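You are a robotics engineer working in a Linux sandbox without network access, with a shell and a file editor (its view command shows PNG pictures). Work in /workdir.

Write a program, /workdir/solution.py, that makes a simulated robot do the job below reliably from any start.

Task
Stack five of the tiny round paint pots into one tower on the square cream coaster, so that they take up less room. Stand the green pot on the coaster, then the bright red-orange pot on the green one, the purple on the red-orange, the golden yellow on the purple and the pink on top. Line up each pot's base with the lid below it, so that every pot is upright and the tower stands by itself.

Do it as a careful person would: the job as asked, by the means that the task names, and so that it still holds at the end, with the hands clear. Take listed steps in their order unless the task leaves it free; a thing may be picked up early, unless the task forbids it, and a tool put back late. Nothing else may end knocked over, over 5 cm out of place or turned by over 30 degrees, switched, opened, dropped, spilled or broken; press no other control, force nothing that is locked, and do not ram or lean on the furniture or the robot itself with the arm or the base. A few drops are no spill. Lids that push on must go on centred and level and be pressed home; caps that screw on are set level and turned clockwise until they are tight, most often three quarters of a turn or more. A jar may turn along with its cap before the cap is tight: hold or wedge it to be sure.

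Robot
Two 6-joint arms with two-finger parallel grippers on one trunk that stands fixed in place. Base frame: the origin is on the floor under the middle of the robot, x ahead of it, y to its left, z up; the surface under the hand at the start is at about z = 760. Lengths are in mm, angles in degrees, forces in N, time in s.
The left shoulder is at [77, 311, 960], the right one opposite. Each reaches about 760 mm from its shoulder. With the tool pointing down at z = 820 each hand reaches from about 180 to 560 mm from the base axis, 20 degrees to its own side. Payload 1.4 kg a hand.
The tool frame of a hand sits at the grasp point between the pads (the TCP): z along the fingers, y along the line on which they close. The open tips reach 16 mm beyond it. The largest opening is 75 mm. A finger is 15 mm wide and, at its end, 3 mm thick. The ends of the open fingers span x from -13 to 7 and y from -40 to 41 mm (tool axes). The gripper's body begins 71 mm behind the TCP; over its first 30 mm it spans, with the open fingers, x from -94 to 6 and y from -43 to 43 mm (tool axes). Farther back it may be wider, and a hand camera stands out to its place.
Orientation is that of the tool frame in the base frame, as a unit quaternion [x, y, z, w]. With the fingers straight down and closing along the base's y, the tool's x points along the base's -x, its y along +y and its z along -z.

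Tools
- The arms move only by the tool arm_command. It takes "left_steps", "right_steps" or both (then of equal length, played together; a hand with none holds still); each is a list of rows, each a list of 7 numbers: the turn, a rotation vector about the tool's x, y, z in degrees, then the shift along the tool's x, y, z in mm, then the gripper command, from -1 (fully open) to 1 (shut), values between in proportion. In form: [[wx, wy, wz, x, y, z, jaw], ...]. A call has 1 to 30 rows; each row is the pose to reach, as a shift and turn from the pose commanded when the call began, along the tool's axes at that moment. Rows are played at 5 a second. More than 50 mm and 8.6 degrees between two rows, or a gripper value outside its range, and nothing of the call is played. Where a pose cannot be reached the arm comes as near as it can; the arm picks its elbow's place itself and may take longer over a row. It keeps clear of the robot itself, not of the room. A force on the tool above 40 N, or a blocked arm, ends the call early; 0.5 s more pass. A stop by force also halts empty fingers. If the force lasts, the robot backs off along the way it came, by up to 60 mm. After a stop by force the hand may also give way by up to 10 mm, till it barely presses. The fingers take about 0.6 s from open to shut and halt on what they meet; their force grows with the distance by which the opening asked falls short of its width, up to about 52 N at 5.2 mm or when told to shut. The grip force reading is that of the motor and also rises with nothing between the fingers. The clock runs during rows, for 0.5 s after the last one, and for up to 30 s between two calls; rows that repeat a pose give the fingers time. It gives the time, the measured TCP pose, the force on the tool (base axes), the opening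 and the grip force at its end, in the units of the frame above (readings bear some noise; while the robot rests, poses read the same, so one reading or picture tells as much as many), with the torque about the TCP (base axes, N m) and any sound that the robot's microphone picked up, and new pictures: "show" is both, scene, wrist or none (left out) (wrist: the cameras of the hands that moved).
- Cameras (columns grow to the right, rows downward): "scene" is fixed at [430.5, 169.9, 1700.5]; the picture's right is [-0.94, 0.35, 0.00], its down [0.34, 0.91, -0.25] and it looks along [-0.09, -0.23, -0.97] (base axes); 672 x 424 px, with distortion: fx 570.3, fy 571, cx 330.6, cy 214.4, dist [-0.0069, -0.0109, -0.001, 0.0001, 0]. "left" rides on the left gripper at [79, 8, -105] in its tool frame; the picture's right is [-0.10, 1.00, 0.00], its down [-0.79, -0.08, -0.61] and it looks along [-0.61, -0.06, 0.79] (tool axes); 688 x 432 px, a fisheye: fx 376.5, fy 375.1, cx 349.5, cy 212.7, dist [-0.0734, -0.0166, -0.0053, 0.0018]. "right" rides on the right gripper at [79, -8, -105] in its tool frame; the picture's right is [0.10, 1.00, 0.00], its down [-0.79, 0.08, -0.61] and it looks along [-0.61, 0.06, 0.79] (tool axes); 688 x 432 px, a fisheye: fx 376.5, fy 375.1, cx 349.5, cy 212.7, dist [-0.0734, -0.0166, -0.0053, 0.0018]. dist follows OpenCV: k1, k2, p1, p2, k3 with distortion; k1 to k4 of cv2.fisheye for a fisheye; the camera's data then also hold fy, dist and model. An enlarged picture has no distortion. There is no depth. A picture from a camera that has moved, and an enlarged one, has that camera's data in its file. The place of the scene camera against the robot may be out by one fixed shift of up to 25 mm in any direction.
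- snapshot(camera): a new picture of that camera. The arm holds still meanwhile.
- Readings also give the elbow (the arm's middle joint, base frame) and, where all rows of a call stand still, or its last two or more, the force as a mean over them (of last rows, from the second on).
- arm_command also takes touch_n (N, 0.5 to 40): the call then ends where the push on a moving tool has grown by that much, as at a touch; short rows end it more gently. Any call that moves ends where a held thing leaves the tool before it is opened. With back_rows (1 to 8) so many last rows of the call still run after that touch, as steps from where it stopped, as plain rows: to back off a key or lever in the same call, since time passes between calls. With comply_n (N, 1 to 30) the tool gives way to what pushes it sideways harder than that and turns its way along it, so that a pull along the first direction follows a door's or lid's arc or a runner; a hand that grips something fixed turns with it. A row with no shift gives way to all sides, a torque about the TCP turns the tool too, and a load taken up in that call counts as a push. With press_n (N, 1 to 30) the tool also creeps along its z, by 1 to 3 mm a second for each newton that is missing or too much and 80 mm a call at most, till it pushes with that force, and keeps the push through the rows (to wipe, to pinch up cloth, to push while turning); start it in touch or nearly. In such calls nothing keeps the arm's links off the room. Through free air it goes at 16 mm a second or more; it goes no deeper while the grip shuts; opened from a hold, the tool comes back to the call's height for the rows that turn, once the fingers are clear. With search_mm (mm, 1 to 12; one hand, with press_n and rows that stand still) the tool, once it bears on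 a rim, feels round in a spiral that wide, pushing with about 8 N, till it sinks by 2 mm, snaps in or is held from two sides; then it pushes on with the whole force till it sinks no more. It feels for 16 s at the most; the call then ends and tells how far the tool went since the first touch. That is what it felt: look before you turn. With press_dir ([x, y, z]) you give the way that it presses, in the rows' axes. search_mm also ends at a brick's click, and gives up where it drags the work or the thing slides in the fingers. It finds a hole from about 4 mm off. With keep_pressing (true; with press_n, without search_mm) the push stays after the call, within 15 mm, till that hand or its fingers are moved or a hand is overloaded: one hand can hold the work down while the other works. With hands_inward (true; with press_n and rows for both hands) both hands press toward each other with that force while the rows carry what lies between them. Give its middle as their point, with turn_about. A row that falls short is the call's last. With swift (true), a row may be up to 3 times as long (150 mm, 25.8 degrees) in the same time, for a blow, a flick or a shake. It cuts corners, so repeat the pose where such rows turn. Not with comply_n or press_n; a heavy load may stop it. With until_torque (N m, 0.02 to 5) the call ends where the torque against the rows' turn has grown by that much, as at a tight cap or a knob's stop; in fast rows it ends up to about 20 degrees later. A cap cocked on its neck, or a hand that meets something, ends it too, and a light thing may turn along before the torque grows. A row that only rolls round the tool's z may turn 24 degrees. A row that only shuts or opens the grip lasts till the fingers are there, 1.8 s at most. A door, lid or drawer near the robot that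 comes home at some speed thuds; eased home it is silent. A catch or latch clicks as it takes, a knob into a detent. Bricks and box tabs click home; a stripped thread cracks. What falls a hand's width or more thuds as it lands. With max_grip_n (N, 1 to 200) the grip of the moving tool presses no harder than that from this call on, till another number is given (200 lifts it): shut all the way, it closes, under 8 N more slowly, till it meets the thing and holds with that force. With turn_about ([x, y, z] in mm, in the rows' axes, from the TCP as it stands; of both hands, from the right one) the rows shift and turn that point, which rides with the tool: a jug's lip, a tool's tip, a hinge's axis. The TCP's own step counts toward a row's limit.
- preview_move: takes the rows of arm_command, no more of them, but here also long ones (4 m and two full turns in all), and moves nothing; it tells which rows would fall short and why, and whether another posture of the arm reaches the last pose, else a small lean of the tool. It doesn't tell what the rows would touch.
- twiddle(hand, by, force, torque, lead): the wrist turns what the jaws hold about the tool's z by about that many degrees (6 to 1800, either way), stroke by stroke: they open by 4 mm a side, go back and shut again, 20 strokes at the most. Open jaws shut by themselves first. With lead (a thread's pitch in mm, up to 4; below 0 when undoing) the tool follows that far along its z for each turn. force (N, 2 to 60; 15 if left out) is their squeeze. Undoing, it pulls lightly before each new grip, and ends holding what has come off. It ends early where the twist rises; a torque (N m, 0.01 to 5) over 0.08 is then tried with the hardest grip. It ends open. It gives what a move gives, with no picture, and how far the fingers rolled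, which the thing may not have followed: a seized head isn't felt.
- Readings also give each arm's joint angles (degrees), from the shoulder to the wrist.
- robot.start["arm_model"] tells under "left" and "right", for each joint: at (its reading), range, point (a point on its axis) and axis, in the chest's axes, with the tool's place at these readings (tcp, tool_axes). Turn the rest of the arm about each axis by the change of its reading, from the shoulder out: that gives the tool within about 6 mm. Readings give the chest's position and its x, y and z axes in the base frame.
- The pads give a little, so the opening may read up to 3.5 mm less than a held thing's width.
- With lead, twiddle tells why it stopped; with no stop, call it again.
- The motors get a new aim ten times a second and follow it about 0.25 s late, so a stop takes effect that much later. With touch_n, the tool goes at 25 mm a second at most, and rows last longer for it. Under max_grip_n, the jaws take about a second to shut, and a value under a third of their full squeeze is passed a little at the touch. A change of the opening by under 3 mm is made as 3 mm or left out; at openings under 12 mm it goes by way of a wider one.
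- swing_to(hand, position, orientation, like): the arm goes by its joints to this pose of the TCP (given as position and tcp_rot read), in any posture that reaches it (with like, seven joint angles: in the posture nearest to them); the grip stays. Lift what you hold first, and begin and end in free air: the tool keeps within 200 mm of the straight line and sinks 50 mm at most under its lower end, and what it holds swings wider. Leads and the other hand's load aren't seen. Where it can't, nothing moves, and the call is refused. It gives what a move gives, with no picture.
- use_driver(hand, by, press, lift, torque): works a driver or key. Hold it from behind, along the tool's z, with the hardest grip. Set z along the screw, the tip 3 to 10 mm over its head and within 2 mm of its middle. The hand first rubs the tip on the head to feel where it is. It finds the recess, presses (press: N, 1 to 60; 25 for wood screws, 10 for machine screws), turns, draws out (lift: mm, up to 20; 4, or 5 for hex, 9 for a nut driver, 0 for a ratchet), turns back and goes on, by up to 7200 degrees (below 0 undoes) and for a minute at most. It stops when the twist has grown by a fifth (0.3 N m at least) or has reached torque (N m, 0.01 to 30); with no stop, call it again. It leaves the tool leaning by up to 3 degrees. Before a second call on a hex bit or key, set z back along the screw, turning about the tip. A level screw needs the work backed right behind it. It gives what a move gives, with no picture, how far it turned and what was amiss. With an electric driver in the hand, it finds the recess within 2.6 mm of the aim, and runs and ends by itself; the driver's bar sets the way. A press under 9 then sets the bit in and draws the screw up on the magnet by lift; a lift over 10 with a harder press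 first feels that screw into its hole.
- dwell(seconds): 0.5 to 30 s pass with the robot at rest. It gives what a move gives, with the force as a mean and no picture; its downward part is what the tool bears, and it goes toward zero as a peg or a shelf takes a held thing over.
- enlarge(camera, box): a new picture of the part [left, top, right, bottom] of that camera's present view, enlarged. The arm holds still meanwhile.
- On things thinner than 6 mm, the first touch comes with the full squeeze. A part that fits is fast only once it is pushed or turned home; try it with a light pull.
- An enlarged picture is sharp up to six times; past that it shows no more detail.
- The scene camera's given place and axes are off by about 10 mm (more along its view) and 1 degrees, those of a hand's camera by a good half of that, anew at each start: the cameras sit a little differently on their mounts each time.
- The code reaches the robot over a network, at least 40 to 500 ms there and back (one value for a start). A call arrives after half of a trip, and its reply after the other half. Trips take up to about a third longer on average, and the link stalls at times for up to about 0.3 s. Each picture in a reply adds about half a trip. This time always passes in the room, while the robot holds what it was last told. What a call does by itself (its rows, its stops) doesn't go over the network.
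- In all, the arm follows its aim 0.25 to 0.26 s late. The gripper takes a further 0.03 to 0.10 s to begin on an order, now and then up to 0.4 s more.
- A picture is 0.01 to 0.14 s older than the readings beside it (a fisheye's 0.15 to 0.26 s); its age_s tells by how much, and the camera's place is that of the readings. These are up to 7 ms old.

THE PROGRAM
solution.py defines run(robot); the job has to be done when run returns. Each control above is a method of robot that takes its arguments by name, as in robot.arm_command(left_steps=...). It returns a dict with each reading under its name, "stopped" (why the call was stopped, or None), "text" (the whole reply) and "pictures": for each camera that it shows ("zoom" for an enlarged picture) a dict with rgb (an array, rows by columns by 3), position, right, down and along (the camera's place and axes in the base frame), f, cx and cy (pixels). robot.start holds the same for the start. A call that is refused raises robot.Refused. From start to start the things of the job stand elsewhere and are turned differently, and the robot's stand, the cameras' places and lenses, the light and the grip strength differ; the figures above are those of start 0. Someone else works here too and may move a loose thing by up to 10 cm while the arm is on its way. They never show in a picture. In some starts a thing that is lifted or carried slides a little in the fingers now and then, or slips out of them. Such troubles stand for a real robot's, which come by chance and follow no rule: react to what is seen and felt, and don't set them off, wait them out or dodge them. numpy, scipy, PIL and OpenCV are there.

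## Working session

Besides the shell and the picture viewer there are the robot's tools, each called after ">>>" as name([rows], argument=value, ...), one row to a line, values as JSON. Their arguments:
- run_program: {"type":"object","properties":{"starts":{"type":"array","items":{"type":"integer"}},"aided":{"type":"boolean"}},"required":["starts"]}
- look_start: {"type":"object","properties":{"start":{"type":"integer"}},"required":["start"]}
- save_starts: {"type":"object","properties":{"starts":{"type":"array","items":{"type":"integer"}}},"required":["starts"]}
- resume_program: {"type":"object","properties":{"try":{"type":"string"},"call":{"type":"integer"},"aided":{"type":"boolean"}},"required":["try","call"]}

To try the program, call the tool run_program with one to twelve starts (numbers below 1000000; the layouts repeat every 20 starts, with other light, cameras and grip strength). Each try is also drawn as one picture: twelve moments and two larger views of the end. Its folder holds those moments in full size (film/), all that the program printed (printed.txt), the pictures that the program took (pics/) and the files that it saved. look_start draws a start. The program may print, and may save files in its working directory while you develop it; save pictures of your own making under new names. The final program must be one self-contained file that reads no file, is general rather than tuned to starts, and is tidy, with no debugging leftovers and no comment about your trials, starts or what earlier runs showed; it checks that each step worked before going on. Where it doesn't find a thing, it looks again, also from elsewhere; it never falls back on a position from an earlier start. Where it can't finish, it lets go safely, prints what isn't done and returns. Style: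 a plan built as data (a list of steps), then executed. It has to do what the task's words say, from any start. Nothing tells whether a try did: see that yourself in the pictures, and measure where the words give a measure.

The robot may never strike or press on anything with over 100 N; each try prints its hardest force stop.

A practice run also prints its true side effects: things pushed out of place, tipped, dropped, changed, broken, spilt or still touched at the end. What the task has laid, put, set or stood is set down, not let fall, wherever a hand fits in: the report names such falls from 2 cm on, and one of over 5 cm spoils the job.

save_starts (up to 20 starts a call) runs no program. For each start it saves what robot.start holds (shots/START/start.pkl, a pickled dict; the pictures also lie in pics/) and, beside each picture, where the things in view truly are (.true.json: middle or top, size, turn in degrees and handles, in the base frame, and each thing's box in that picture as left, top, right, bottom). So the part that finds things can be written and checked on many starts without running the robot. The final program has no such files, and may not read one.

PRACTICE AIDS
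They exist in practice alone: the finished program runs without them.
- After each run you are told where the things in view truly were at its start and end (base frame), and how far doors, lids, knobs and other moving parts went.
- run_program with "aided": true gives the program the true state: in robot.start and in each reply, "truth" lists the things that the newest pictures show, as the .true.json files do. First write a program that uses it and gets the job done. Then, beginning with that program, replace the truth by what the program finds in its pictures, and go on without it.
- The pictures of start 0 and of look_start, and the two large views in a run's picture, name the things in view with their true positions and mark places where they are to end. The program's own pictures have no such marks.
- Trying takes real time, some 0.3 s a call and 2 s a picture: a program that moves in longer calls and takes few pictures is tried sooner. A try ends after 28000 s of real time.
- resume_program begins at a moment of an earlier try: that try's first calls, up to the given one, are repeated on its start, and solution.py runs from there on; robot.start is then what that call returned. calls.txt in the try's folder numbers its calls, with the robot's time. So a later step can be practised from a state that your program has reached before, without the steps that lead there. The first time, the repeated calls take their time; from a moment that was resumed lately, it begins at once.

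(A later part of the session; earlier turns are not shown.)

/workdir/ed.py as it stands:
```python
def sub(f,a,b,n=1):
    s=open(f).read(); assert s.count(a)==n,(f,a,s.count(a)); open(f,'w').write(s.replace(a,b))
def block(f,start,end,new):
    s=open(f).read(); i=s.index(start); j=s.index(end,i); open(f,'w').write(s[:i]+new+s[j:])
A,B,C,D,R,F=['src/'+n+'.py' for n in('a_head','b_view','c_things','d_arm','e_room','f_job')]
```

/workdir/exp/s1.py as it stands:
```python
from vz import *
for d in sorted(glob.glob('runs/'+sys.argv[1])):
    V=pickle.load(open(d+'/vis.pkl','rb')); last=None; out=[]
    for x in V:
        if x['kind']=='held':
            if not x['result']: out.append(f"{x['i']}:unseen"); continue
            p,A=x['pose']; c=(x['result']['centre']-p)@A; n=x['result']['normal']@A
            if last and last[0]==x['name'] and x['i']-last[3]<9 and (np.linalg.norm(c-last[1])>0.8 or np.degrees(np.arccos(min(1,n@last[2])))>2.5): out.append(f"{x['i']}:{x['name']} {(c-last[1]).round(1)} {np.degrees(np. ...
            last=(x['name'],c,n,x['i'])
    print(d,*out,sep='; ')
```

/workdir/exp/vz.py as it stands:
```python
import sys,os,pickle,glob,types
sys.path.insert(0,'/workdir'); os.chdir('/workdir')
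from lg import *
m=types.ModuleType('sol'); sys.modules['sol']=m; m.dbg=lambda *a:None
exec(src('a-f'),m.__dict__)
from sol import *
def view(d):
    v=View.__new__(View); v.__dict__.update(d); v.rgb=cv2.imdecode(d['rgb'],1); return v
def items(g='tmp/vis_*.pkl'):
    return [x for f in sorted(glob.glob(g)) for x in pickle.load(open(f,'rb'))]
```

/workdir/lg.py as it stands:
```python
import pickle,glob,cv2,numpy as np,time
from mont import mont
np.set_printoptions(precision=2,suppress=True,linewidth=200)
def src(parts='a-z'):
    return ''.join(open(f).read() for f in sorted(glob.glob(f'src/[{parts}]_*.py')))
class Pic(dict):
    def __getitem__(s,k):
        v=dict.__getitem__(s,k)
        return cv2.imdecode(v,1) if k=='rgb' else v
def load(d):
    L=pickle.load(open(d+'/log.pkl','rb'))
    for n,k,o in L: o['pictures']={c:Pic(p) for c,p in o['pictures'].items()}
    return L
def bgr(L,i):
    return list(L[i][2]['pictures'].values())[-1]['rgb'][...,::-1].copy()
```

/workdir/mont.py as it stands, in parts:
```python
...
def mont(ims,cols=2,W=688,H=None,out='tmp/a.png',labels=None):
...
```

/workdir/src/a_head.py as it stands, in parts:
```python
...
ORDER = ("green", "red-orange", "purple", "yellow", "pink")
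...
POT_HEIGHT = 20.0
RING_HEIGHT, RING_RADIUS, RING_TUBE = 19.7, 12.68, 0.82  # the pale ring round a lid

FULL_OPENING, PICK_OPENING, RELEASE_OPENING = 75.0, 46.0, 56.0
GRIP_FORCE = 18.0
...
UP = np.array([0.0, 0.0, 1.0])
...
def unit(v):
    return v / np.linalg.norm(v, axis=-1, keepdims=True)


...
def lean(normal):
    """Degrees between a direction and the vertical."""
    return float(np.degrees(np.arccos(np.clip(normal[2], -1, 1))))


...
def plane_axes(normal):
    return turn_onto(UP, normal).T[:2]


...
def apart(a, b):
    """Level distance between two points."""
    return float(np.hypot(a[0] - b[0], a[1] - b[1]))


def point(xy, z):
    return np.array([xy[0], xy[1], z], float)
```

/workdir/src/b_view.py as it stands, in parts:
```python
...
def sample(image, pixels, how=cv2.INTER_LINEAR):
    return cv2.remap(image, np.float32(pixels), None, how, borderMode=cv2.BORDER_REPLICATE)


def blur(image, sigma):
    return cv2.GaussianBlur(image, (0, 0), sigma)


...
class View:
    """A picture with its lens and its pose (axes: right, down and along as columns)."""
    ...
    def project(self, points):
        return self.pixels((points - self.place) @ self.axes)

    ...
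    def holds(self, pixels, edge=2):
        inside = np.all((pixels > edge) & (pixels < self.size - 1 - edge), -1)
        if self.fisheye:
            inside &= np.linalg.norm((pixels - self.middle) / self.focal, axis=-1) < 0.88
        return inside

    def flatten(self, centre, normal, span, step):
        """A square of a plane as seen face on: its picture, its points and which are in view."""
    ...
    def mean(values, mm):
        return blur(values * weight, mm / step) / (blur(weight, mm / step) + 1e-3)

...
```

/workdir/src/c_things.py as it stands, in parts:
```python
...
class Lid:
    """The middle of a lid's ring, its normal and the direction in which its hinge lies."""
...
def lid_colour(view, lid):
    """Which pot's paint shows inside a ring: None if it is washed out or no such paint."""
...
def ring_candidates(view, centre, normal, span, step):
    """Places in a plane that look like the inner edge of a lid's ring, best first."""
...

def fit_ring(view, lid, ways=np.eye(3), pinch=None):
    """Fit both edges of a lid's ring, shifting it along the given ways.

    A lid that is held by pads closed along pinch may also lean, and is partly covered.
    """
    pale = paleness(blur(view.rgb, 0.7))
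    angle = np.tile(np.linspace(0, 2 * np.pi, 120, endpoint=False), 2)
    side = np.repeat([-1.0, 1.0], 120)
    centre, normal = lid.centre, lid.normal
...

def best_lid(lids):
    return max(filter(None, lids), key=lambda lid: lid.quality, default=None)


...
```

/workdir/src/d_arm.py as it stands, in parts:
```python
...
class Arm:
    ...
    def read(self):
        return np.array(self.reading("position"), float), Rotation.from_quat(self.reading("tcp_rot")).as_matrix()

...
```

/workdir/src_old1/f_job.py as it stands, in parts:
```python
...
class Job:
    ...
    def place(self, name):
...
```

```bash
cd /workdir/exp; python3 a1.py '019_*' | sed 's/ true.*//; s/  */ /g'; python3 s1.py '019_*'
```

```text
runs/019_start40
 64 green r tilt 0 pre [-2.3 -1.3 5.9] last [-2.3 0.4 8.6] q 0.85 lean 0.3 miss [-0.9 -1.9 0.6] chk [-0.5 -1.3 -0.2]
101 red-or r tilt 27 pre [-1. -0.7 5.4] last [-4.3 0.5 3.1] q 0.73 lean 0.1 miss [-0.3 -0.2 2.1] chk [-3.4 0.7 -0. ]
163 red-or r tilt 0 pre [-0.5 0.7 6.4] last [-0.5 0.4 8.5] q 0.77 lean 0.1 miss [-0.1 -0.3 -0.6] chk [-0.4 -0.5 -0.7]
193 purple l tilt 23 pre [-3.1 0.7 4.5] last [-3.1 -0. 4.5] q 0.76 lean 0.3 miss [-0.2 -1.2 2.3] chk [-0.7 -1.6 -0.1]
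245 yellow r tilt 2 pre [-2. -0. 4.] last [-2. 0.4 5.2] q 0.85 lean 0.2 miss [-0.9 -0.3 -0.1] chk [-0.6 -0. 0.1]
277 pink r tilt 8 pre [-1.3 0.8 7.1] last [-1.2 0.4 8.3] q 0.77 lean 0.1 miss [-0.2 -0.1 1. ] chk [-0.2 -0.1 0. ]
runs/019_start41
 82 green r tilt 0 pre [-2.1 0.9 5.2] last [-2.1 0.2 5.1] q 0.85 lean 0.2 miss [0. 0.3 1.3] chk [ 0.4 0.3 -0.4]
138 red-or r tilt 38 pre [-2.6 -0.4 6.4] last [-2.9 0.4 6. ] q 0.63 lean 0.2 miss [-0.6 -0.4 0.4] chk [-1.8 -0.5 -0. ]
179 purple l tilt 16 pre [-3. -0.4 6.2] last [-2.2 -0.1 6.7] q 0.65 lean 0.1 miss [-0.2 0.4 0.6] chk [-1.1 0.4 -1.1]
225 yellow r tilt 1 pre [-1.9 -1.3 6.4] last [-1.9 0.3 5.9] q 0.80 lean 0.4 miss [-1. 0.8 1.9] chk [-0.5 2.5 -0. ]
263 pink r tilt 1 pre [-2.9 0. 5.9] last [-2.9 0.2 6. ] q 0.77 lean 0.3 miss [-0.6 0.7 0.9] chk [-0.6 0.9 -0. ]
runs/019_start42
 67 green r tilt 22 pre [-3.7 -0.6 5.2] last [-3.6 0.4 5.3] q 0.75 lean 0.4 miss [-0.6 -1.6 1.8] chk [-0.6 -1.4 -0.5]
120 red-or r tilt 35 pre [-0.5 0.3 6.8] last [-2.9 0.4 7.6] q 0.63 lean 0.2 miss [-0.7 0.6 1.7] chk [-2.4 0.9 1.6]
156 purple l tilt 27 pre [-2.5 0.6 5.4] last [-2.4 -0. 5.4] q 0.83 lean 0.4 miss [ 0.2 -0.2 2.1] chk [-0.7 -1.2 -0.2]
187 yellow l tilt 28 pre [-1.3 0. 6.5] last [-1.3 -0. 6.4] q 0.74 lean 0.2 miss [-0.1 -0.4 0.7] chk [-0.8 -0.4 -0.3]
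223 pink r tilt 31 pre [-1.6 0.4 6.7] last [-1.5 0.4 6.9] q 0.63 lean 0.1 miss [0.2 0.3 2.1] chk [-1. 0.4 0.3]
runs/019_start43
 71 green l tilt 17 pre [-2.9 0.1 4.6] last [-3. -0.1 4.2] q 0.78 lean 0.1 miss [ 1.1 -0.4 0.5] chk [ 2. -0.3 -0.2]
105 red-or l tilt 39 pre [-2.8 0.5 6.4] last [-0.6 0. 9.1] q 0.59 lean 0.1 miss [-0.3 0.3 0.1] chk [-2.3 0.3 0. ]
147 purple l tilt 20 pre [-1.6 -0.1 6.1] last [-1.5 -0. 6.3] q 0.77 lean 0.2 miss [ 0.8 -0.3 0.2] chk [ 0.7 -0.4 -0.3]
184 yellow l tilt 20 pre [-2.2 -0.2 6.6] last [-2. -0. 7.2] q 0.76 lean 0.1 miss [-0. 0.3 -0.7] chk [-0.8 0.2 0.2]
215 pink l tilt 35 pre [-3.2 -0.1 4.9] last [-1.6 -0. 7.3] q 0.66 lean 0.2 miss [-0.8 0.2 0.9] chk [-1.1 0.3 -0.1]
runs/019_start44
 69 green l tilt 3 pre [-2.9 -0. 4.8] last [-2.8 -0.3 6.2] q 0.85 lean 0.2 miss [ 0.5 -0.6 1.8] chk [ 0.3 -0.4 -0.1]
103 red-or r tilt 33 pre [-3.1 0.1 5.7] last [-3.2 0.9 5.5] q 0.64 lean 0.0 miss [0.2 0.4 2.2] chk [-1. 2. 1.5]
143 purple l tilt 16 pre [-1.8 -1.2 5.8] last [-2.9 -0.3 5.1] q 0.78 lean 0.1 miss [ 0.4 -0.4 0.3] chk [-0.2 -0.4 0.2]
174 yellow l tilt 15 pre [-2.5 0.5 6. ] last [-2.1 -0.3 7.5] q 0.77 lean 0.3 miss [-0.8 0.3 -0.3] chk [-1.3 0.1 -0.1]
211 pink r tilt 35 pre [-2.7 0.1 6.8] last [-2.6 0.2 7. ] q 0.68 lean 0.2 miss [ 0.5 -0. 0.4] chk [-1. -0.1 0.4]
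runs/019_start45
 61 green r tilt 0 pre [-2.5 0.7 7.2] last [-2.5 0.5 7. ] q 0.81 lean 0.2 miss [-0.3 -1.3 0.3] chk [ 0. -1.2 -0.4]
114 red-or r tilt 1 pre [-2.6 1.1 7.8] last [-3.5 0.5 7.4] q 0.80 lean 0.2 miss [-0.5 1.4 0.2] chk [-0.9 1.6 -0.3]
447 purple r tilt 1 pre [-2.9 -0.7 5. ] last [-2.9 0.6 6.1] q 0.80 lean 0.1 miss [0.7 0. 1.4] chk [ 0.1 0. -0.3]
494 yellow r tilt 2 pre [-3.5 -1.2 6.3] last [-3.5 0.5 8. ] q 0.85 lean 0.1 miss [-0.4 0.9 2. ] chk [-0.4 -1. 0.3]
528 pink r tilt 1 pre [-1.3 -0.7 5.7] last [-1.3 0.5 5.5] q 0.78 lean 0.2 miss [-0.5 -0. 0.5] chk [-0.2 -0.1 0.4]
runs/019_start46
 65 green r tilt 28 pre [-1.5 0.1 6.9] last [-1.1 0.4 7.6] q 0.70 lean 0.2 miss [-0.2 0.9 0.6] chk [ 1.5 1.2 -1.6]
105 red-or r tilt 31 pre [-2.2 0.2 6. ] last [-3.4 0.4 4.1] q 0.64 lean 0.2 miss [-0.3 -0.1 0.6] chk [-0.7 -0. 0.2]
142 purple l tilt 35 pre [-3.4 0.4 6. ] last [-2.2 -0.7 7.6] q 0.62 lean 0.3 miss [-0.6 -0.7 -0.1] chk [-3.2 -0.4 -0. ]
197 yellow r tilt 31 pre [-3.1 1.2 5. ] last [-2.9 0.3 5.3] q 0.63 lean 0.1 miss [ 0.2 -0.1 0.9] chk [-1. 0.1 -0.1]
244 pink r tilt 31 pre [-3.4 1.1 4.5] last [-3.1 0.3 4.9] q 0.62 lean 0.4 miss [-0.6 -0.2 0.9] chk [-2.3 0.2 0.3]
runs/019_start47
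 95 green r tilt 1 pre [-1.7 0.2 6.8] last [-1.7 0.2 5.8] q 0.86 lean 0.1 miss [-0.1 0.2 -0.2] chk [-0.1 0.1 -0.3]
126 red-or r tilt 35 pre [-0.6 -0.3 6.8] last [0.1 0.1 7.9] q 0.62 lean 0.2 miss [-0.4 0.7 0.2] chk [-0.8 0.6 -0.2]
159 purple l tilt 20 pre [-2.7 -0.5 5. ] last [-1.3 -0.3 4.8] q 0.83 lean 0.0 miss [-0.1 -0.3 0.1] chk [-0.1 -0.2 -0.2]
202 yellow r tilt 16 pre [-1.3 -0.3 5.5] last [-0.9 0.2 6.9] q 0.73 lean 0.1 miss [-0.2 0.6 0.6] chk [-1. 0.7 -0.3]
239 pink r tilt 24 pre [-0.5 -1.5 5.2] last [-1.6 0.1 5.1] q 0.75 lean 0.2 miss [ 0.5 -0.2 -0.4] chk [ 0.4 -0.4 0.2]
runs/019_start48
 67 green l tilt 1 pre [-3.1 -0.2 6. ] last [-3.1 -0.2 6.7] q 0.82 lean 0.2 miss [-0.7 0. -0.9] chk [-1.3 0. -0.2]
110 red-or r tilt 39 pre [-2.4 0.6 6.9] last [0. 0.3 9.8] q 0.65 lean 0.4 miss [-0.4 -0.4 0.4] chk [-3.8 -0.3 0.4]
173 red-or r tilt 1 pre [-1. 0.8 4.3] last [-1. 0.4 4.4] q 0.85 lean 0.3 miss [0.3 0. 1.5] chk [ 0.7 0.2 -0.3]
211 purple l tilt 12 pre [-3.4 0.6 5.7] last [-3.3 -0.1 6.4] q 0.74 lean 0.1 miss [ 0.8 0.4 -0.7] chk [ 0.4 0.5 -0.3]
251 yellow r tilt 1 pre [-2.2 0.6 7. ] last [-2.2 0.4 5.9] q 0.78 lean 0.1 miss [-0.4 0.9 0.3] chk [-1. 0.9 0. ]
300 pink l tilt 38 pre [-2.8 -0.5 6.7] last [-0.6 -0.2 9.4] q 0.57 lean 0.2 miss [-0.9 -0.5 0.6] chk [-3.1 -0.4 -0.2]
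runs/019_start49
 65 green r tilt 0 pre [-2.1 -0.3 6.4] last [-2.1 0.3 6.6] q 0.81 lean 0.2 miss [-0. 1.1 0.6] chk [-0.1 0.2 -0.4]
105 red-or r tilt 2 pre [-1.7 -0.4 5.9] last [-1.7 0.1 10.4] q 0.71 lean 0.1 miss [-0.4 0.3 1. ] chk [ 0.7 0.2 -1.1]
184 yellow r tilt 0 pre [-2.7 0.7 4.7] last [-2.7 0.3 4.8] q 0.81 lean 0.2 miss [0.6 0.9 1.8] chk [0.9 1.2 0.3]
225 pink r tilt 0 pre [-2. 0.4 7.5] last [-2. 0.3 7.2] q 0.76 lean 0.3 miss [-0.2 1.1 2. ] chk [-0.2 0.5 -0.3]
runs/019_start40; 95:red-orange [-1.2  0.   1.6] 1deg; 220:yellow [0.  0.1 1.2] 2deg
runs/019_start41
runs/019_start42; 58:green [0.7 0.  1.6] 1deg; 104:red-orange [-0.4  0.8 -0.7] 3deg
runs/019_start43; 205:pink [ 1.7 -0.1  2.4] 0deg
runs/019_start44; 60:green [1.1 0.  0.8] 2deg
runs/019_start45; 83:red-orange [-0.9  0.2  0.6] 4deg; 287:purple [ 1.4 -0.   1.2] 3deg; 294:purple [-0.1  0.   2.2] 3deg; 472:yellow [-0.1  0.   1.5] 2deg
runs/019_start46
runs/019_start47
runs/019_start48; 241:yellow [ 0. -0.  1.] 1deg; 281:pink [ 1.6 -0.1  2.1] 1deg
runs/019_start49
```

```bash
cd /workdir; cat v.py; python3 v.py 019_start45 4 330 116 143 152 158 212 219 226 267; 
```

```text
import sys
from lg import *
d=sys.argv[1]; d=d if '/' in d else glob.glob(f'runs/{d}')[0]
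L=load(d); cols=int(sys.argv[2]); W=int(sys.argv[3]); idx=[int(x) for x in sys.argv[4:]]
mont([bgr(L,i) for i in idx],cols,W=W,labels=idx)Traceback (most recent call last):
  File "/workdir/v.py", line 5, in <module>
    mont([bgr(L,i) for i in idx],cols,W=W,labels=idx)
          ~~~^^^^^
  File "/workdir/lg.py", line 15, in bgr
    return list(L[i][2]['pictures'].values())[-1]['rgb'][...,::-1].copy()
           ~~~~~~~~~~~~~~~~~~~~~~~~~~~~~~~~~~^^^^
IndexError: list index out of range
```

View /workdir/tmp/a.png

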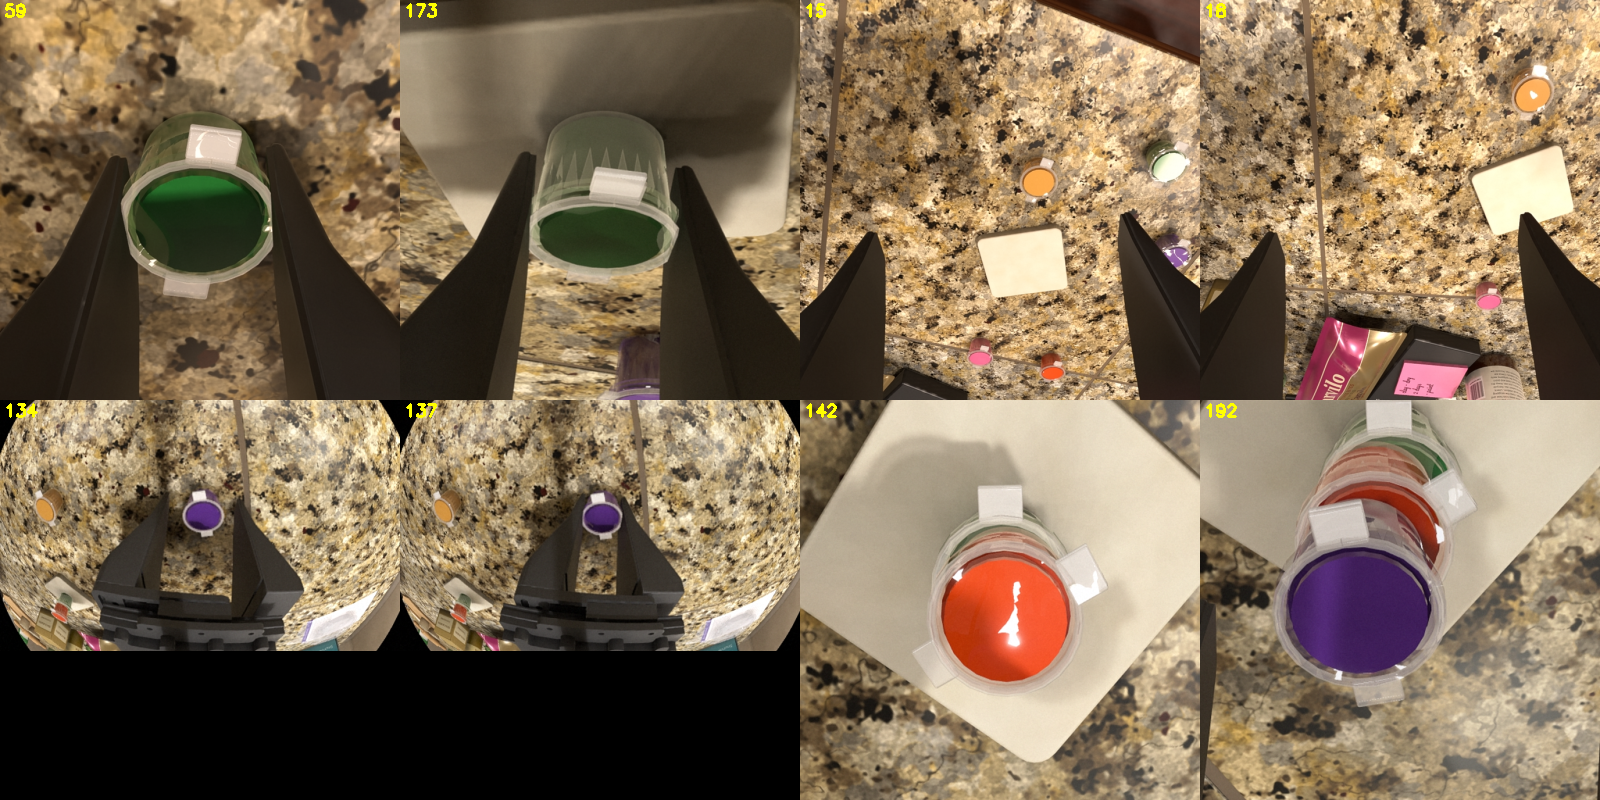

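```bash
cd /workdir; python3 v.py 019_start45 4 330 117 143 152 158 212 219 226 267; 
```

```text
(no output)
```

View /workdir/tmp/a.png

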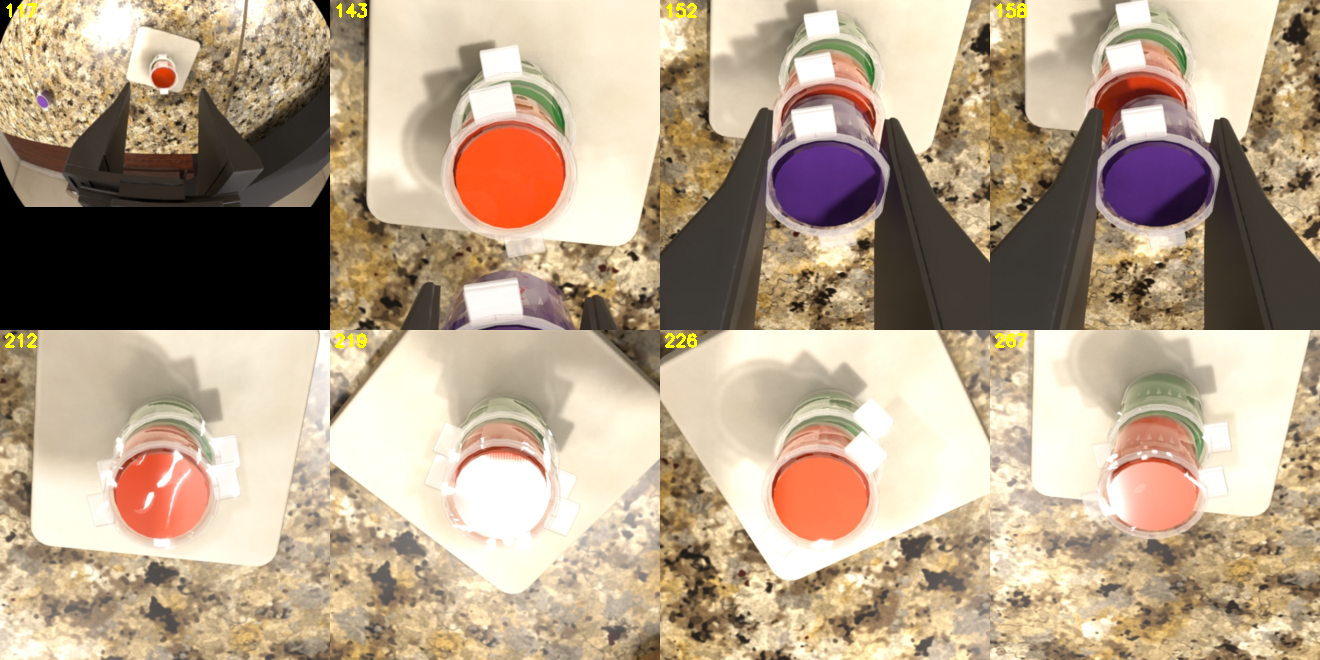

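```bash
cd /workdir/exp; cat > e5.py <<'E'
from vz import *
d=glob.glob('runs/'+sys.argv[1])[0]; L=load(d); V={x['i']:x for x in pickle.load(open(d+'/vis.pkl','rb'))}
ims=[]
for i in map(int,sys.argv[2:]):
    x=V[i]; z=View(L[i][2]['pictures']['zoom']); z.place,z.axes=x['view']['place'],x['view']['axes']
    c=x['expected'] if x['kind']=='measure' else x['top']-0.3*UP
    cand=ring_candidates(z,c,UP,14,0.35)[:2]; fits=[fit_ring(z,Lid(p,UP)) for _,p in cand]
    print(i,z.rgb.shape,'dist',np.linalg.norm(c-z.place).round(),'ang',round(lean(unit(z.place-c))),[(round(float(s),2),(p-c).round(1),f and ((f.centre-c).round(1),round(float(f.quality),2))) for (s,p),f in zip(cand,fits)])
    c2=cand[0][1] if cand else c
    rgb,pts,_=z.flatten(c2,UP,17,0.065); im=rgb[...,::-1].copy()
    for r in (RING_RADIUS-RING_TUBE,RING_RADIUS+RING_TUBE):
        for a in np.radians(np.arange(0,360,10)): cv2.circle(im,(int((17+r*np.cos(a))/0.065),int((17+r*np.sin(a))/0.065)),1,(255,0,0),-1)
    ims.append(im)
mont(ims,3,W=523,labels=sys.argv[2:])
E
python3 e5.py 019_start45 118 143 158 212 226 267
```

```text
118 (688, 688, 3) dist 166.0 ang 30 [(0.83, array([ 0. , -2.1,  0. ]), (array([-0.4, -1.5, -0.3]), 0.63))]
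143 (688, 688, 3) dist 169.0 ang 24 [(0.81, array([1.8, 1.4, 0. ]), (array([ 2.1,  1. , -0.5]), 0.52)), (0.32, array([-9.4,  5.6,  0. ]), None)]
158 (688, 688, 3) dist 154.0 ang 33 [(0.46, array([1.8, 0.4, 0. ]), (array([ 1.7,  0.4, -0.3]), 0.14)), (0.34, array([-10.8,   8.1,   0. ]), (array([-9.5,  6.2, -4.4]), 0.1))]
212 (688, 688, 3) dist 247.0 ang 26 [(0.71, array([-1.7, -2.1,  0. ]), (array([-0.6, -1.4, -2.3]), 0.39))]
226 (688, 688, 3) dist 243.0 ang 28 [(0.76, array([-1.4, -1.7,  0. ]), (array([ 0.4, -2. , -2.9]), 0.3)), (0.31, array([25.9,  6.3,  0. ]), (array([30. ,  6.3, -6.4]), 0.11))]
267 (688, 688, 3) dist 265.0 ang 40 [(0.59, array([-1. , -2.1,  0. ]), (array([-1.1, -1.9, -0. ]), 0.7)), (0.42, array([-12.9,  -7.7,   0. ]), (array([ -2.7,  -1.5, -17.1]), 0.33))]
```

View /workdir/tmp/a.png

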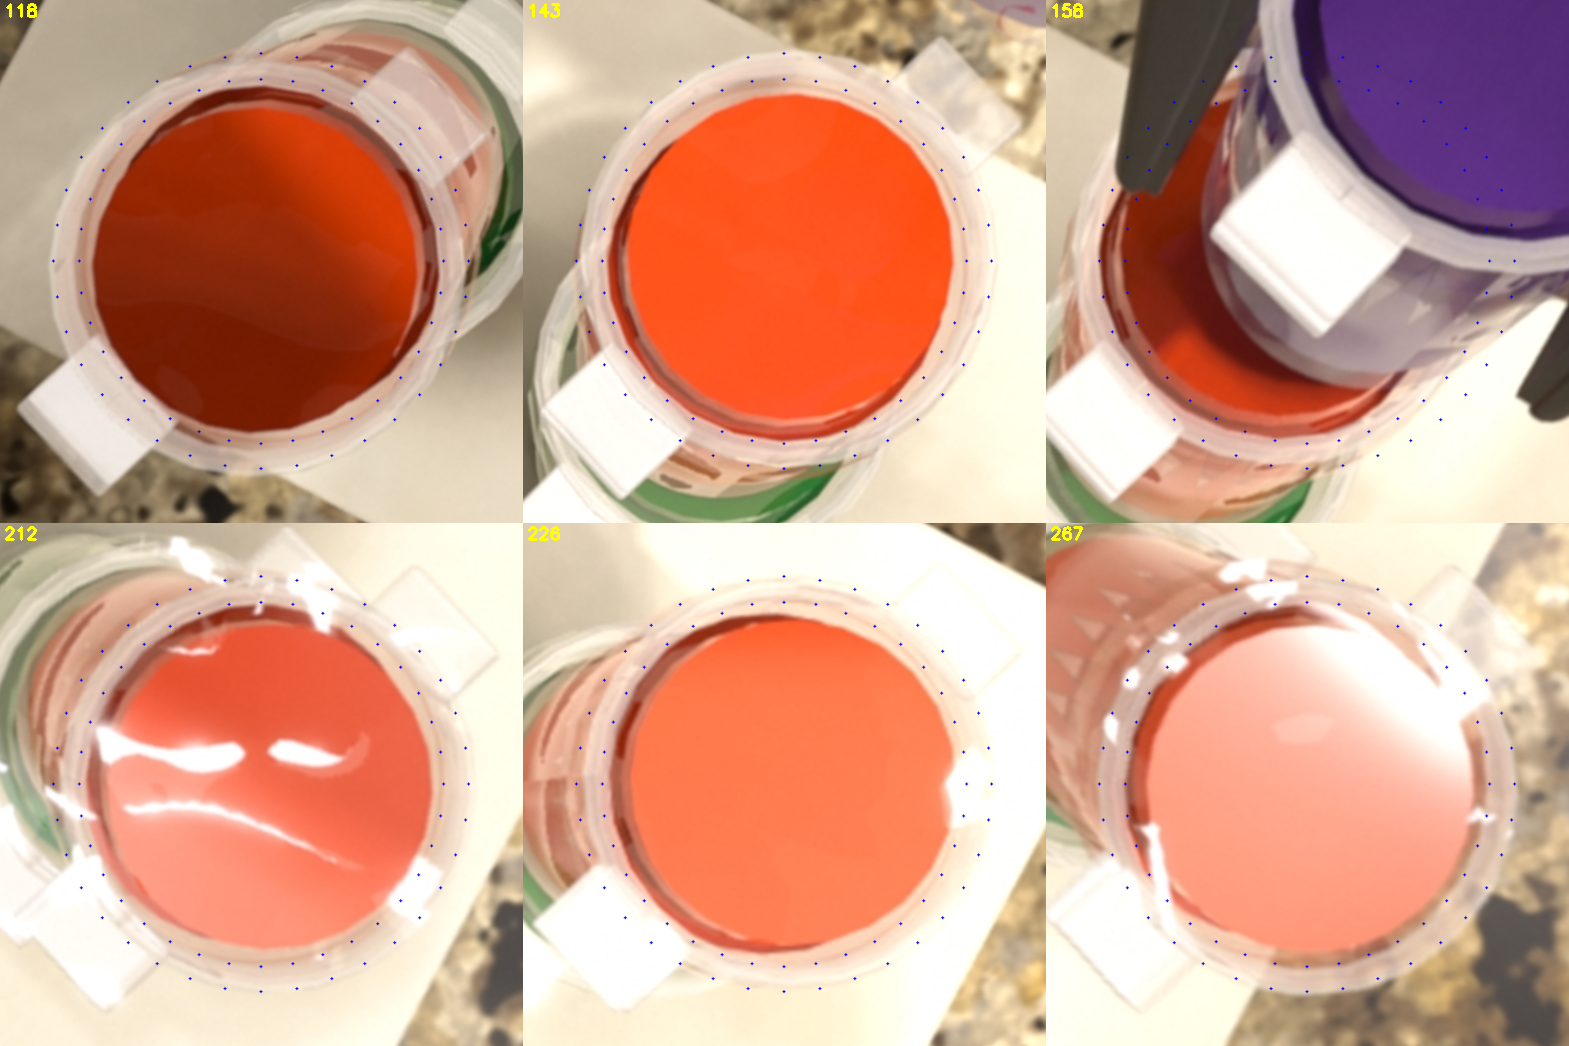

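```bash
cd /workdir/exp; cat > mk.py <<'E'
from vz import *
out=[]
for d in sorted(glob.glob('runs/01[589]_*')):
    L=load(d)
    for x in pickle.load(open(d+'/vis.pkl','rb')):
        p=dict(L[x['i']][2]['pictures']['zoom']); p['rgb']=cv2.imencode('.jpg',cv2.imdecode(dict.__getitem__(L[x['i']][2]['pictures']['zoom'],'rgb'),1),[1,97,cv2.IMWRITE_JPEG_SAMPLING_FACTOR,cv2.IMWRITE_JPEG_SAMPLING_FACTOR_444])[1]
        x['pic']=p; x['run']=d[5:]; out.append(x)
pickle.dump(out,open('tmp/ds.pkl','wb')); print(len(out))
E
python3 mk.py; ls -la ../tmp/ds.pkl; cat >> vz.py <<'E'
def ds():
    return pickle.load(open('tmp/ds.pkl','rb'))
def zoom_of(x):
    z=View(Pic(x['pic'])); z.place,z.axes=x['view']['place'],x['view']['axes']; return z
E
cat > d1.py <<'E'
from vz import *
R=[]
for x in ds():
    r=x['result']
    if x['kind']!='measure' or not r or r['quality']<0.72: continue
    z=zoom_of(x); c=r['centre']; name=lid_colour(z,Lid(c,UP))
    im=np.log(np.float32(blur(z.rgb,0.7))+20)
    a=np.linspace(0,2*np.pi,120,endpoint=False); o=np.c_[np.cos(a),np.sin(a),0*a]
    t=np.arange(9.6,11.4,0.025); px=z.project(c+0.4*UP+o[:,None]*t[None,:,None])
    pr=cv2.GaussianBlur(sample(im,px),(13,1),2); s=np.linalg.norm(np.gradient(pr,0.025,axis=1),axis=2)
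    sight=unit((z.place-c)*[1,1,0]); ok=(t>10.1)&(t<11.0); s=s*ok
    b=s.argmax(1); f=(s.max(1)>0.3)&(t[b]>10.16)&(t[b]<10.94)
    if f.sum()<40: continue
    rays=z.rays(px[np.arange(120),b][f])@z.axes.T
    def miss(v):
        h=z.place+rays*((c[2]+v[1]-z.place[2])/rays[:,2])[:,None]
        return np.linalg.norm((h-c)[:,:2]-v[2]*np.cross(UP,sight)[:2],axis=1)-v[0]
    v=least_squares(miss,[10.6,0.4,0],loss='cauchy',f_scale=0.06)
    R.append((name,lean(unit(z.place-c)),*v.x,np.mean(np.abs(v.fun)<0.12)*f.mean()))
for n in ORDER:
    for lo,hi in((0,35),(35,50),(50,62),(62,90)):
        a=np.array([r[1:] for r in R if r[0]==n and lo<=r[1]<hi])
        if len(a): print(n,lo,hi,len(a),np.median(a,0)[1:],a.std(0)[1:])
E
python3 d1.py
```

```text
1770
-rw-r--r-- 1 agent agent 402624306 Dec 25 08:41 ../tmp/ds.pkl
green 0 35 55 [10.53  0.27 -0.    0.82] [0.02 0.03 0.01 0.08]
green 35 50 65 [10.53  0.29 -0.    0.88] [0.01 0.02 0.01 0.07]
green 50 62 20 [10.55  0.3   0.01  0.77] [0.02 0.02 0.01 0.09]
green 62 90 6 [10.53  0.26 -0.01  0.8 ] [0.02 0.01 0.02 0.07]
red-orange 0 35 11 [10.5   0.28 -0.01  0.78] [0.04 0.06 0.01 0.06]
red-orange 35 50 23 [10.52  0.27 -0.    0.78] [0.03 0.03 0.01 0.07]
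red-orange 50 62 36 [10.55  0.27 -0.    0.78] [0.02 0.03 0.02 0.08]
red-orange 62 90 20 [10.54  0.26  0.01  0.76] [0.01 0.02 0.01 0.1 ]
purple 0 35 20 [10.55  0.28 -0.    0.75] [0.03 0.07 0.02 0.08]
purple 35 50 52 [10.53  0.27 -0.    0.8 ] [0.01 0.03 0.01 0.07]
purple 50 62 26 [10.55  0.3  -0.    0.78] [0.03 0.04 0.03 0.12]
purple 62 90 7 [10.52  0.26 -0.01  0.74] [0.02 0.01 0.01 0.06]
yellow 0 35 29 [10.55  0.26  0.    0.77] [0.01 0.05 0.01 0.1 ]
yellow 35 50 49 [10.54  0.29  0.    0.7 ] [0.01 0.03 0.02 0.14]
yellow 50 62 26 [10.57  0.32 -0.01  0.68] [0.03 0.04 0.03 0.12]
yellow 62 90 5 [10.53  0.27 -0.    0.72] [0.01 0.01 0.01 0.05]
pink 0 35 15 [10.54  0.25  0.    0.78] [0.01 0.04 0.01 0.05]
pink 35 50 22 [10.53  0.29  0.    0.78] [0.04 0.04 0.02 0.11]
pink 50 62 31 [10.55  0.29 -0.    0.74] [0.02 0.02 0.02 0.13]
pink 62 90 36 [10.55  0.28 -0.    0.7 ] [0.02 0.02 0.01 0.1 ]
```

```bash
cd /workdir; cp src/c_things.py tmp/c_old.py; python3 - <<'E'
from ed import *
sub(A,'''# the pale ring round a lid
''','''# the pale ring round a lid
DISC_RISE, DISC_RADIUS = 0.28, 10.54  # the disc of paint within that ring
''')
block(C,"def fit_ring(","def best_lid(",'''def fit_lid(view, lid, ways=np.eye(3), pinch=None):
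    """Fit the edge of a lid's disc and both edges of its ring, shifting it along the given ways.

    A lid that is held by pads closed along pinch may also lean, and is partly covered.
    """
    light = np.log(np.float32(blur(view.rgb, 0.7)) + 20)
    angle = np.tile(np.linspace(0, 2 * np.pi, 120, endpoint=False), 3)
    side = np.repeat([0.0, -1.0, 1.0], 120)
    radius, rise = np.where(side == 0, [[DISC_RADIUS], [DISC_RISE]], [[RING_RADIUS], [0]])
    centre, normal = lid.centre, lid.normal
    for span in SPANS:
        a, b = plane_axes(normal)
        outward = np.outer(np.cos(angle), a) + np.outer(np.sin(angle), b)
        middles = centre + np.outer(rise, normal)
        sight = middles + radius[:, None] * outward - view.place
        stretch = np.hypot(1, np.sum(sight * outward, 1) / (sight @ normal))
        t = np.arange(-span - 0.1, span + 0.11, 0.025)
        radii = radius[:, None] + stretch[:, None] * (side[:, None] * RING_TUBE + t)
        pixels = view.project(middles[:, None] + outward[:, None] * radii[..., None])
        profile = cv2.GaussianBlur(sample(light, pixels), (13, 1), 2)
        slope = np.where(side[:, None] == 0, np.abs(np.gradient(profile, 0.025, axis=1)).max(-1),
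                         -side[:, None] * np.gradient(profile.min(-1), 0.025, axis=1))
        best = slope.argmax(1)
        pixels = pixels[np.arange(len(best)), best]
        bare = (side <= 0) | (pinch is None or np.abs(outward @ pinch) < 0.82)
        found = bare & (best > 3) & (best < len(t) - 4) & (slope.max(1) > 0.3) & view.holds(pixels)
        if found.sum() < 60:
            return None
        rays = view.rays(pixels[found]) @ view.axes.T
        leans = np.array([a, b])[:0 if pinch is None else 2] / RING_RADIUS

        def pose(x):
            return centre + x[:len(ways)] @ ways, unit(normal + x[len(ways):] @ leans)

        def miss(x):
            c, n = pose(x)
            offsets = c + np.outer(rise[found], n) - view.place
            hits = rays * (offsets @ n / (rays @ n))[:, None] - offsets
            return (np.linalg.norm(hits, axis=1) - radius[found]) / stretch[found] - side[found] * RING_TUBE

        fit = least_squares(miss, np.zeros(len(ways) + len(leans)), loss="cauchy", f_scale=span / 6)
        centre, normal = pose(fit.x)
    return Lid(centre, normal, lid.hinge, np.sum(np.abs(fit.fun) < 0.15) / bare.sum())

SPANS = (0.6, 0.45, 0.35, 0.3)

''')
for f in (C,F):
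    s=open(f).read(); open(f,'w').write(s.replace('fit_ring','fit_lid'))
E
cd exp; cat > d2.py <<'E'
from vz import *
import sol
old={**sol.__dict__}; exec(open('tmp/c_old.py').read(),old)
D=[x for x in ds() if x['kind']=='measure' and x['result']]
R=[]
for x in D[::2]:
    z=zoom_of(x); e=x['expected']; r=x['result']; c=r['centre']
    cand=ring_candidates(z,point(c,e[2]),UP,8,0.35)[:1]
    if not cand: continue
    row=[lean(unit(z.place-c)),r['quality'],bool(apart(c,x['top'])<20)]
    zs=np.array([779.7,787.7,807.7,827.7,847.7,867.7]); row.append(c[2]-zs[np.abs(zs-c[2]).argmin()])
    for sp in ((0.45,0.35,0.3),(0.6,0.45,0.35,0.3),(0.7,0.55,0.4,0.3,0.3)):
        sol.SPANS=sp; n=fit_lid(z,Lid(cand[0][1],UP))
        row+=[n.quality,n.centre[2]-c[2]] if n else [0,np.nan]
    R.append(row)
    if np.nanmax(np.abs(row[5::2]))>0.5 or min(row[4::2])<0.5: print(x['run'],x['i'],np.array(row))
R=np.array(R); print(len(R)); print(np.nanpercentile(R,[0,2,10,50,90,98],axis=0))
E
time python3 d2.py
```

```text
015_start24 109 [41.49  0.47  1.    0.19  0.61 -1.02  0.61 -1.    0.61 -1.05]
015_start24 133 [34.18  0.5   1.    0.28  0.58 -1.6   0.58 -1.59  0.59 -1.61]
015_start24 151 [46.1   0.47  1.   -2.05  0.59  2.27  0.59  2.27  0.59  2.26]
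015_start24 196 [ 55.42   0.53   0.   -12.46   0.28   8.65   0.29   8.61   0.64   0.75]
015_start29 170 [25.    0.46  1.   -2.65  0.57  1.59  0.58  1.6   0.57  1.61]
015_start3 86 [54.52  0.6   0.   -0.01  0.69  0.73  0.69  0.74  0.69  0.67]
018_start17 151 [23.16  0.49  1.   -2.02  0.57  1.08  0.58  1.08  0.55  1.07]
018_start23 73 [70.85  0.73  0.    2.32  0.41 -1.3   0.69  0.03  0.68  0.03]
018_start29 142 [19.54  0.44  1.   -1.83  0.52  1.13  0.5   1.13  0.53  1.09]
018_start29 217 [21.19  0.56  1.   -0.87  0.55  1.01  0.56  1.03  0.56  1.02]
019_start42 105 [48.    0.55  1.   -2.28  0.69  1.83  0.69  1.83  0.69  1.83]
019_start43 119 [54.13  0.53  0.   -0.28  0.64  0.68  0.65  0.65  0.62  0.75]
019_start45 188 [24.09  0.52  1.   -2.27  0.58  0.91  0.58  0.91  0.58  0.92]
019_start45 288 [20.83  0.42  1.   -2.67  0.47  1.26  0.48  1.27  0.48  1.25]
019_start45 324 [14.15  0.41  1.   -0.77  0.49 -0.11  0.47 -0.08  0.48 -0.1 ]
019_start45 417 [38.87  0.67  1.   -0.04  0.67  0.45  0.67  0.46  0.68  0.51]
019_start46 69 [53.05  0.5   1.   -1.56  0.63  1.23  0.63  1.21  0.61  1.24]
019_start48 126 [28.89  0.62  1.   -0.51  0.67 -0.48  0.66 -0.42  0.68 -0.51]
019_start48 196 [32.11  0.52  1.   -0.51  0.64 -0.55  0.63 -0.53  0.64 -0.52]
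019_start49 80 [39.27  0.45  0.   -0.78  0.85  3.02  0.86  3.02  0.86  3.02]
019_start49 131 [21.46  0.44  1.   -2.56  0.55  1.4   0.56  1.4   0.54  1.38]
379
[[ 14.15   0.41   0.   -12.46   0.28  -1.6    0.29  -1.59   0.48  -1.61]
 [ 21.41   0.47   0.    -3.49   0.57  -0.37   0.58  -0.34   0.58  -0.34]
 [ 28.08   0.62   0.    -0.85   0.67  -0.12   0.67  -0.12   0.68  -0.12]
 [ 43.82   0.82   0.    -0.23   0.81  -0.01   0.81  -0.01   0.81  -0.01]
 [ 67.24   0.93   1.     0.06   0.92   0.15   0.92   0.13   0.92   0.13]
 [ 74.41   0.95   1.     1.04   0.95   1.18   0.95   1.17   0.95   1.08]]
real	0m26.745s
user	0m25.798s
sys	0m2.049s
```

```bash
cd /workdir/exp; cat > d3.py <<'E'
from vz import *
for d in ('runs/019_start45','runs/019_start46','runs/019_start49'):
    L=load(d); A=[]
    for i in range(40,len(L)-2):
        if [L[j][0] for j in (i,i+1,i+2)]==['arm_command','snapshot','enlarge']:
            s=L[i+1][1]['camera']; p=L[i+1][2]['pictures'][s]; z=L[i+2][2]['pictures']['zoom']
            A.append([i+2,*(np.array(z['position'])-p['position']),p.get('age_s',0),z.get('age_s',0)])
    A=np.array(A); print(d,np.percentile(np.linalg.norm(A[:,1:4],axis=1),[10,50,90,100]),A[0,4:]); print(A[np.linalg.norm(A[:,1:4],axis=1)>0.5][:12])
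print(L[41][2].keys()); print(L[41][0],{k:v for k,v in list(L[41][2]['pictures'].values())[0].items() if k!='rgb'} if L[41][2]['pictures'] else '')
E
python3 d3.py
```

```text
runs/019_start45 [0.   0.1  0.18 0.54] [0.22 0.25]
[[312.     0.4   -0.3   -0.2    0.24   0.24]]
runs/019_start46 [0.   0.1  0.33 0.62] [0.21 0.2 ]
[[153.    -0.5    0.1   -0.2    0.19   0.18]
 [185.    -0.3    0.5    0.     0.2    0.19]
 [234.    -0.3    0.5    0.2    0.18   0.18]]
runs/019_start49 [0.   0.1  0.24 0.46] [0.2 0.2]
[]
dict_keys(['stopped', 'text', 'time_s', 'left_position', 'left_tcp_rot', 'left_wrist_force', 'left_moment', 'left_grip_width', 'left_grasp_force', 'left_joint angles', 'left_elbow', 'right_position', 'right_tcp_rot', 'right_wrist_force', 'right_moment', 'right_grip_width', 'right_grasp_force', 'right_joint angles', 'right_elbow', "right joints allow a turn about the tool's z of", 'chest position', 'chest axes', 'pictures'])
arm_command 
```

```bash
cd /workdir; grep -E "^\[(12[0-9]|13[0-6]|14[0-9]|15[0-9]|16[0-2]|17[6-8]|18[6-8])\] look" runs/019_start45/dbg.txt | tr '\n' ' '; echo; for d in runs/019_*; do grep look $d/dbg.txt | awk '{print $3}' | sort -n | awk -v d=$d '{a[NR]=$1} END{print d,NR,a[1],a[2],a[3],a[int(NR/10)],a[int(NR/2)],a[NR]}'; done; python3 v.py 019_start45 3 520 126 129 132 141 186 151
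```

```text
[122] look 412 [126] look 414 [129] look 400 [132] look 378 [135] look 393 [141] look 413 [145] look 408 [148] look 412 [151] look 422 [154] look 420 [157] look 443 [160] look 431 [176] look 426 [186] look 426 
runs/019_start40 69 277 286 329 350 415 472
runs/019_start41 70 327 344 351 381 420 462
runs/019_start42 57 271 281 287 297 383 447
runs/019_start43 54 345 361 373 385 409 468
runs/019_start44 51 342 343 346 356 402 463
runs/019_start45 141 301 303 303 334 412 456
runs/019_start46 63 259 277 318 365 394 475
runs/019_start47 60 275 294 303 352 408 467
runs/019_start48 77 318 331 334 358 416 468
runs/019_start49 57 330 342 342 359 412 473
```

View /workdir/tmp/a.png

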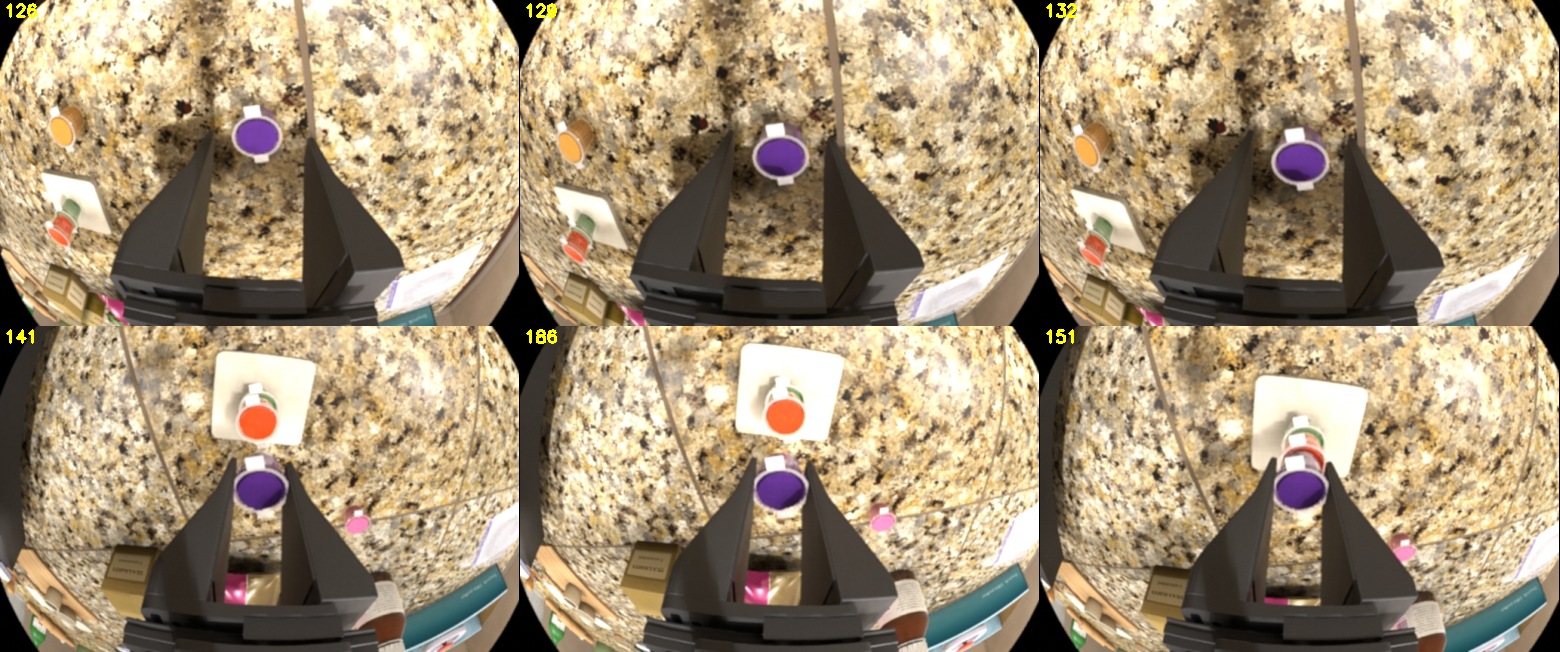

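```bash
cd /workdir/exp; cat > d4.py <<'E'
from vz import *
for d in sorted(glob.glob('runs/019_*')):
    L=load(d); A=[]; st=L[0][2]; M={}
    def rd(o,s): return np.array(o[s+'_position']),Rotation.from_quat(o[s+'_tcp_rot']).as_matrix()
    for s in('left','right'):
        p,a=rd(st,s); M[s]=(np.array(st['pictures'][s]['position'])-p)@a
    for i in range(40,len(L)-2):
        if [L[j][0] for j in (i,i+1,i+2)]==['arm_command','snapshot','enlarge']:
            s=L[i+1][1]['camera']; p=L[i+1][2]['pictures'][s]; z=L[i+2][2]['pictures']['zoom']; q,a=rd(L[i][2],s)
            A.append([i+2,np.linalg.norm(q+a@M[s]-p['position']),np.linalg.norm(np.array(z['position'])-p['position']),L[i+1][2].get('time_s',np.nan)-L[i][2]['time_s']])
    A=np.array(A); print(d,np.percentile(A[:,1],[50,90,100]),np.percentile(A[:,2],[50,90,100]),np.median(A[:,3]))
    if d.endswith('45'): print(A[(A[:,0]>120)&(A[:,0]<190)].T)
print(L[i+1][2].keys(), [x[2].keys() for x in L if x[0]=='snapshot'][-1])
E
python3 d4.py
```

```text
runs/019_start40 [0.45 1.   1.55] [0.1  0.4  1.36] nan
runs/019_start41 [0.55 1.15 2.94] [0.05 0.14 0.86] nan
runs/019_start42 [0.5  0.86 1.22] [0.1  0.14 0.47] nan
runs/019_start43 [0.76 1.04 1.93] [0.1  0.2  1.82] nan
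runs/019_start44 [0.58 1.76 2.65] [0.1  0.23 0.99] nanTraceback (most recent call last):
  File "/workdir/exp/d4.py", line 9, in <module>
    s=L[i+1][1]['camera']; p=L[i+1][2]['pictures'][s]; z=L[i+2][2]['pictures']['zoom']; q,a=rd(L[i][2],s)
                                                                                            ~~^^^^^^^^^^^
  File "/workdir/exp/d4.py", line 4, in rd
    def rd(o,s): return np.array(o[s+'_position']),Rotation.from_quat(o[s+'_tcp_rot']).as_matrix()
                                 ~^^^^^^^^^^^^^^^
KeyError: 'scene_position'
```

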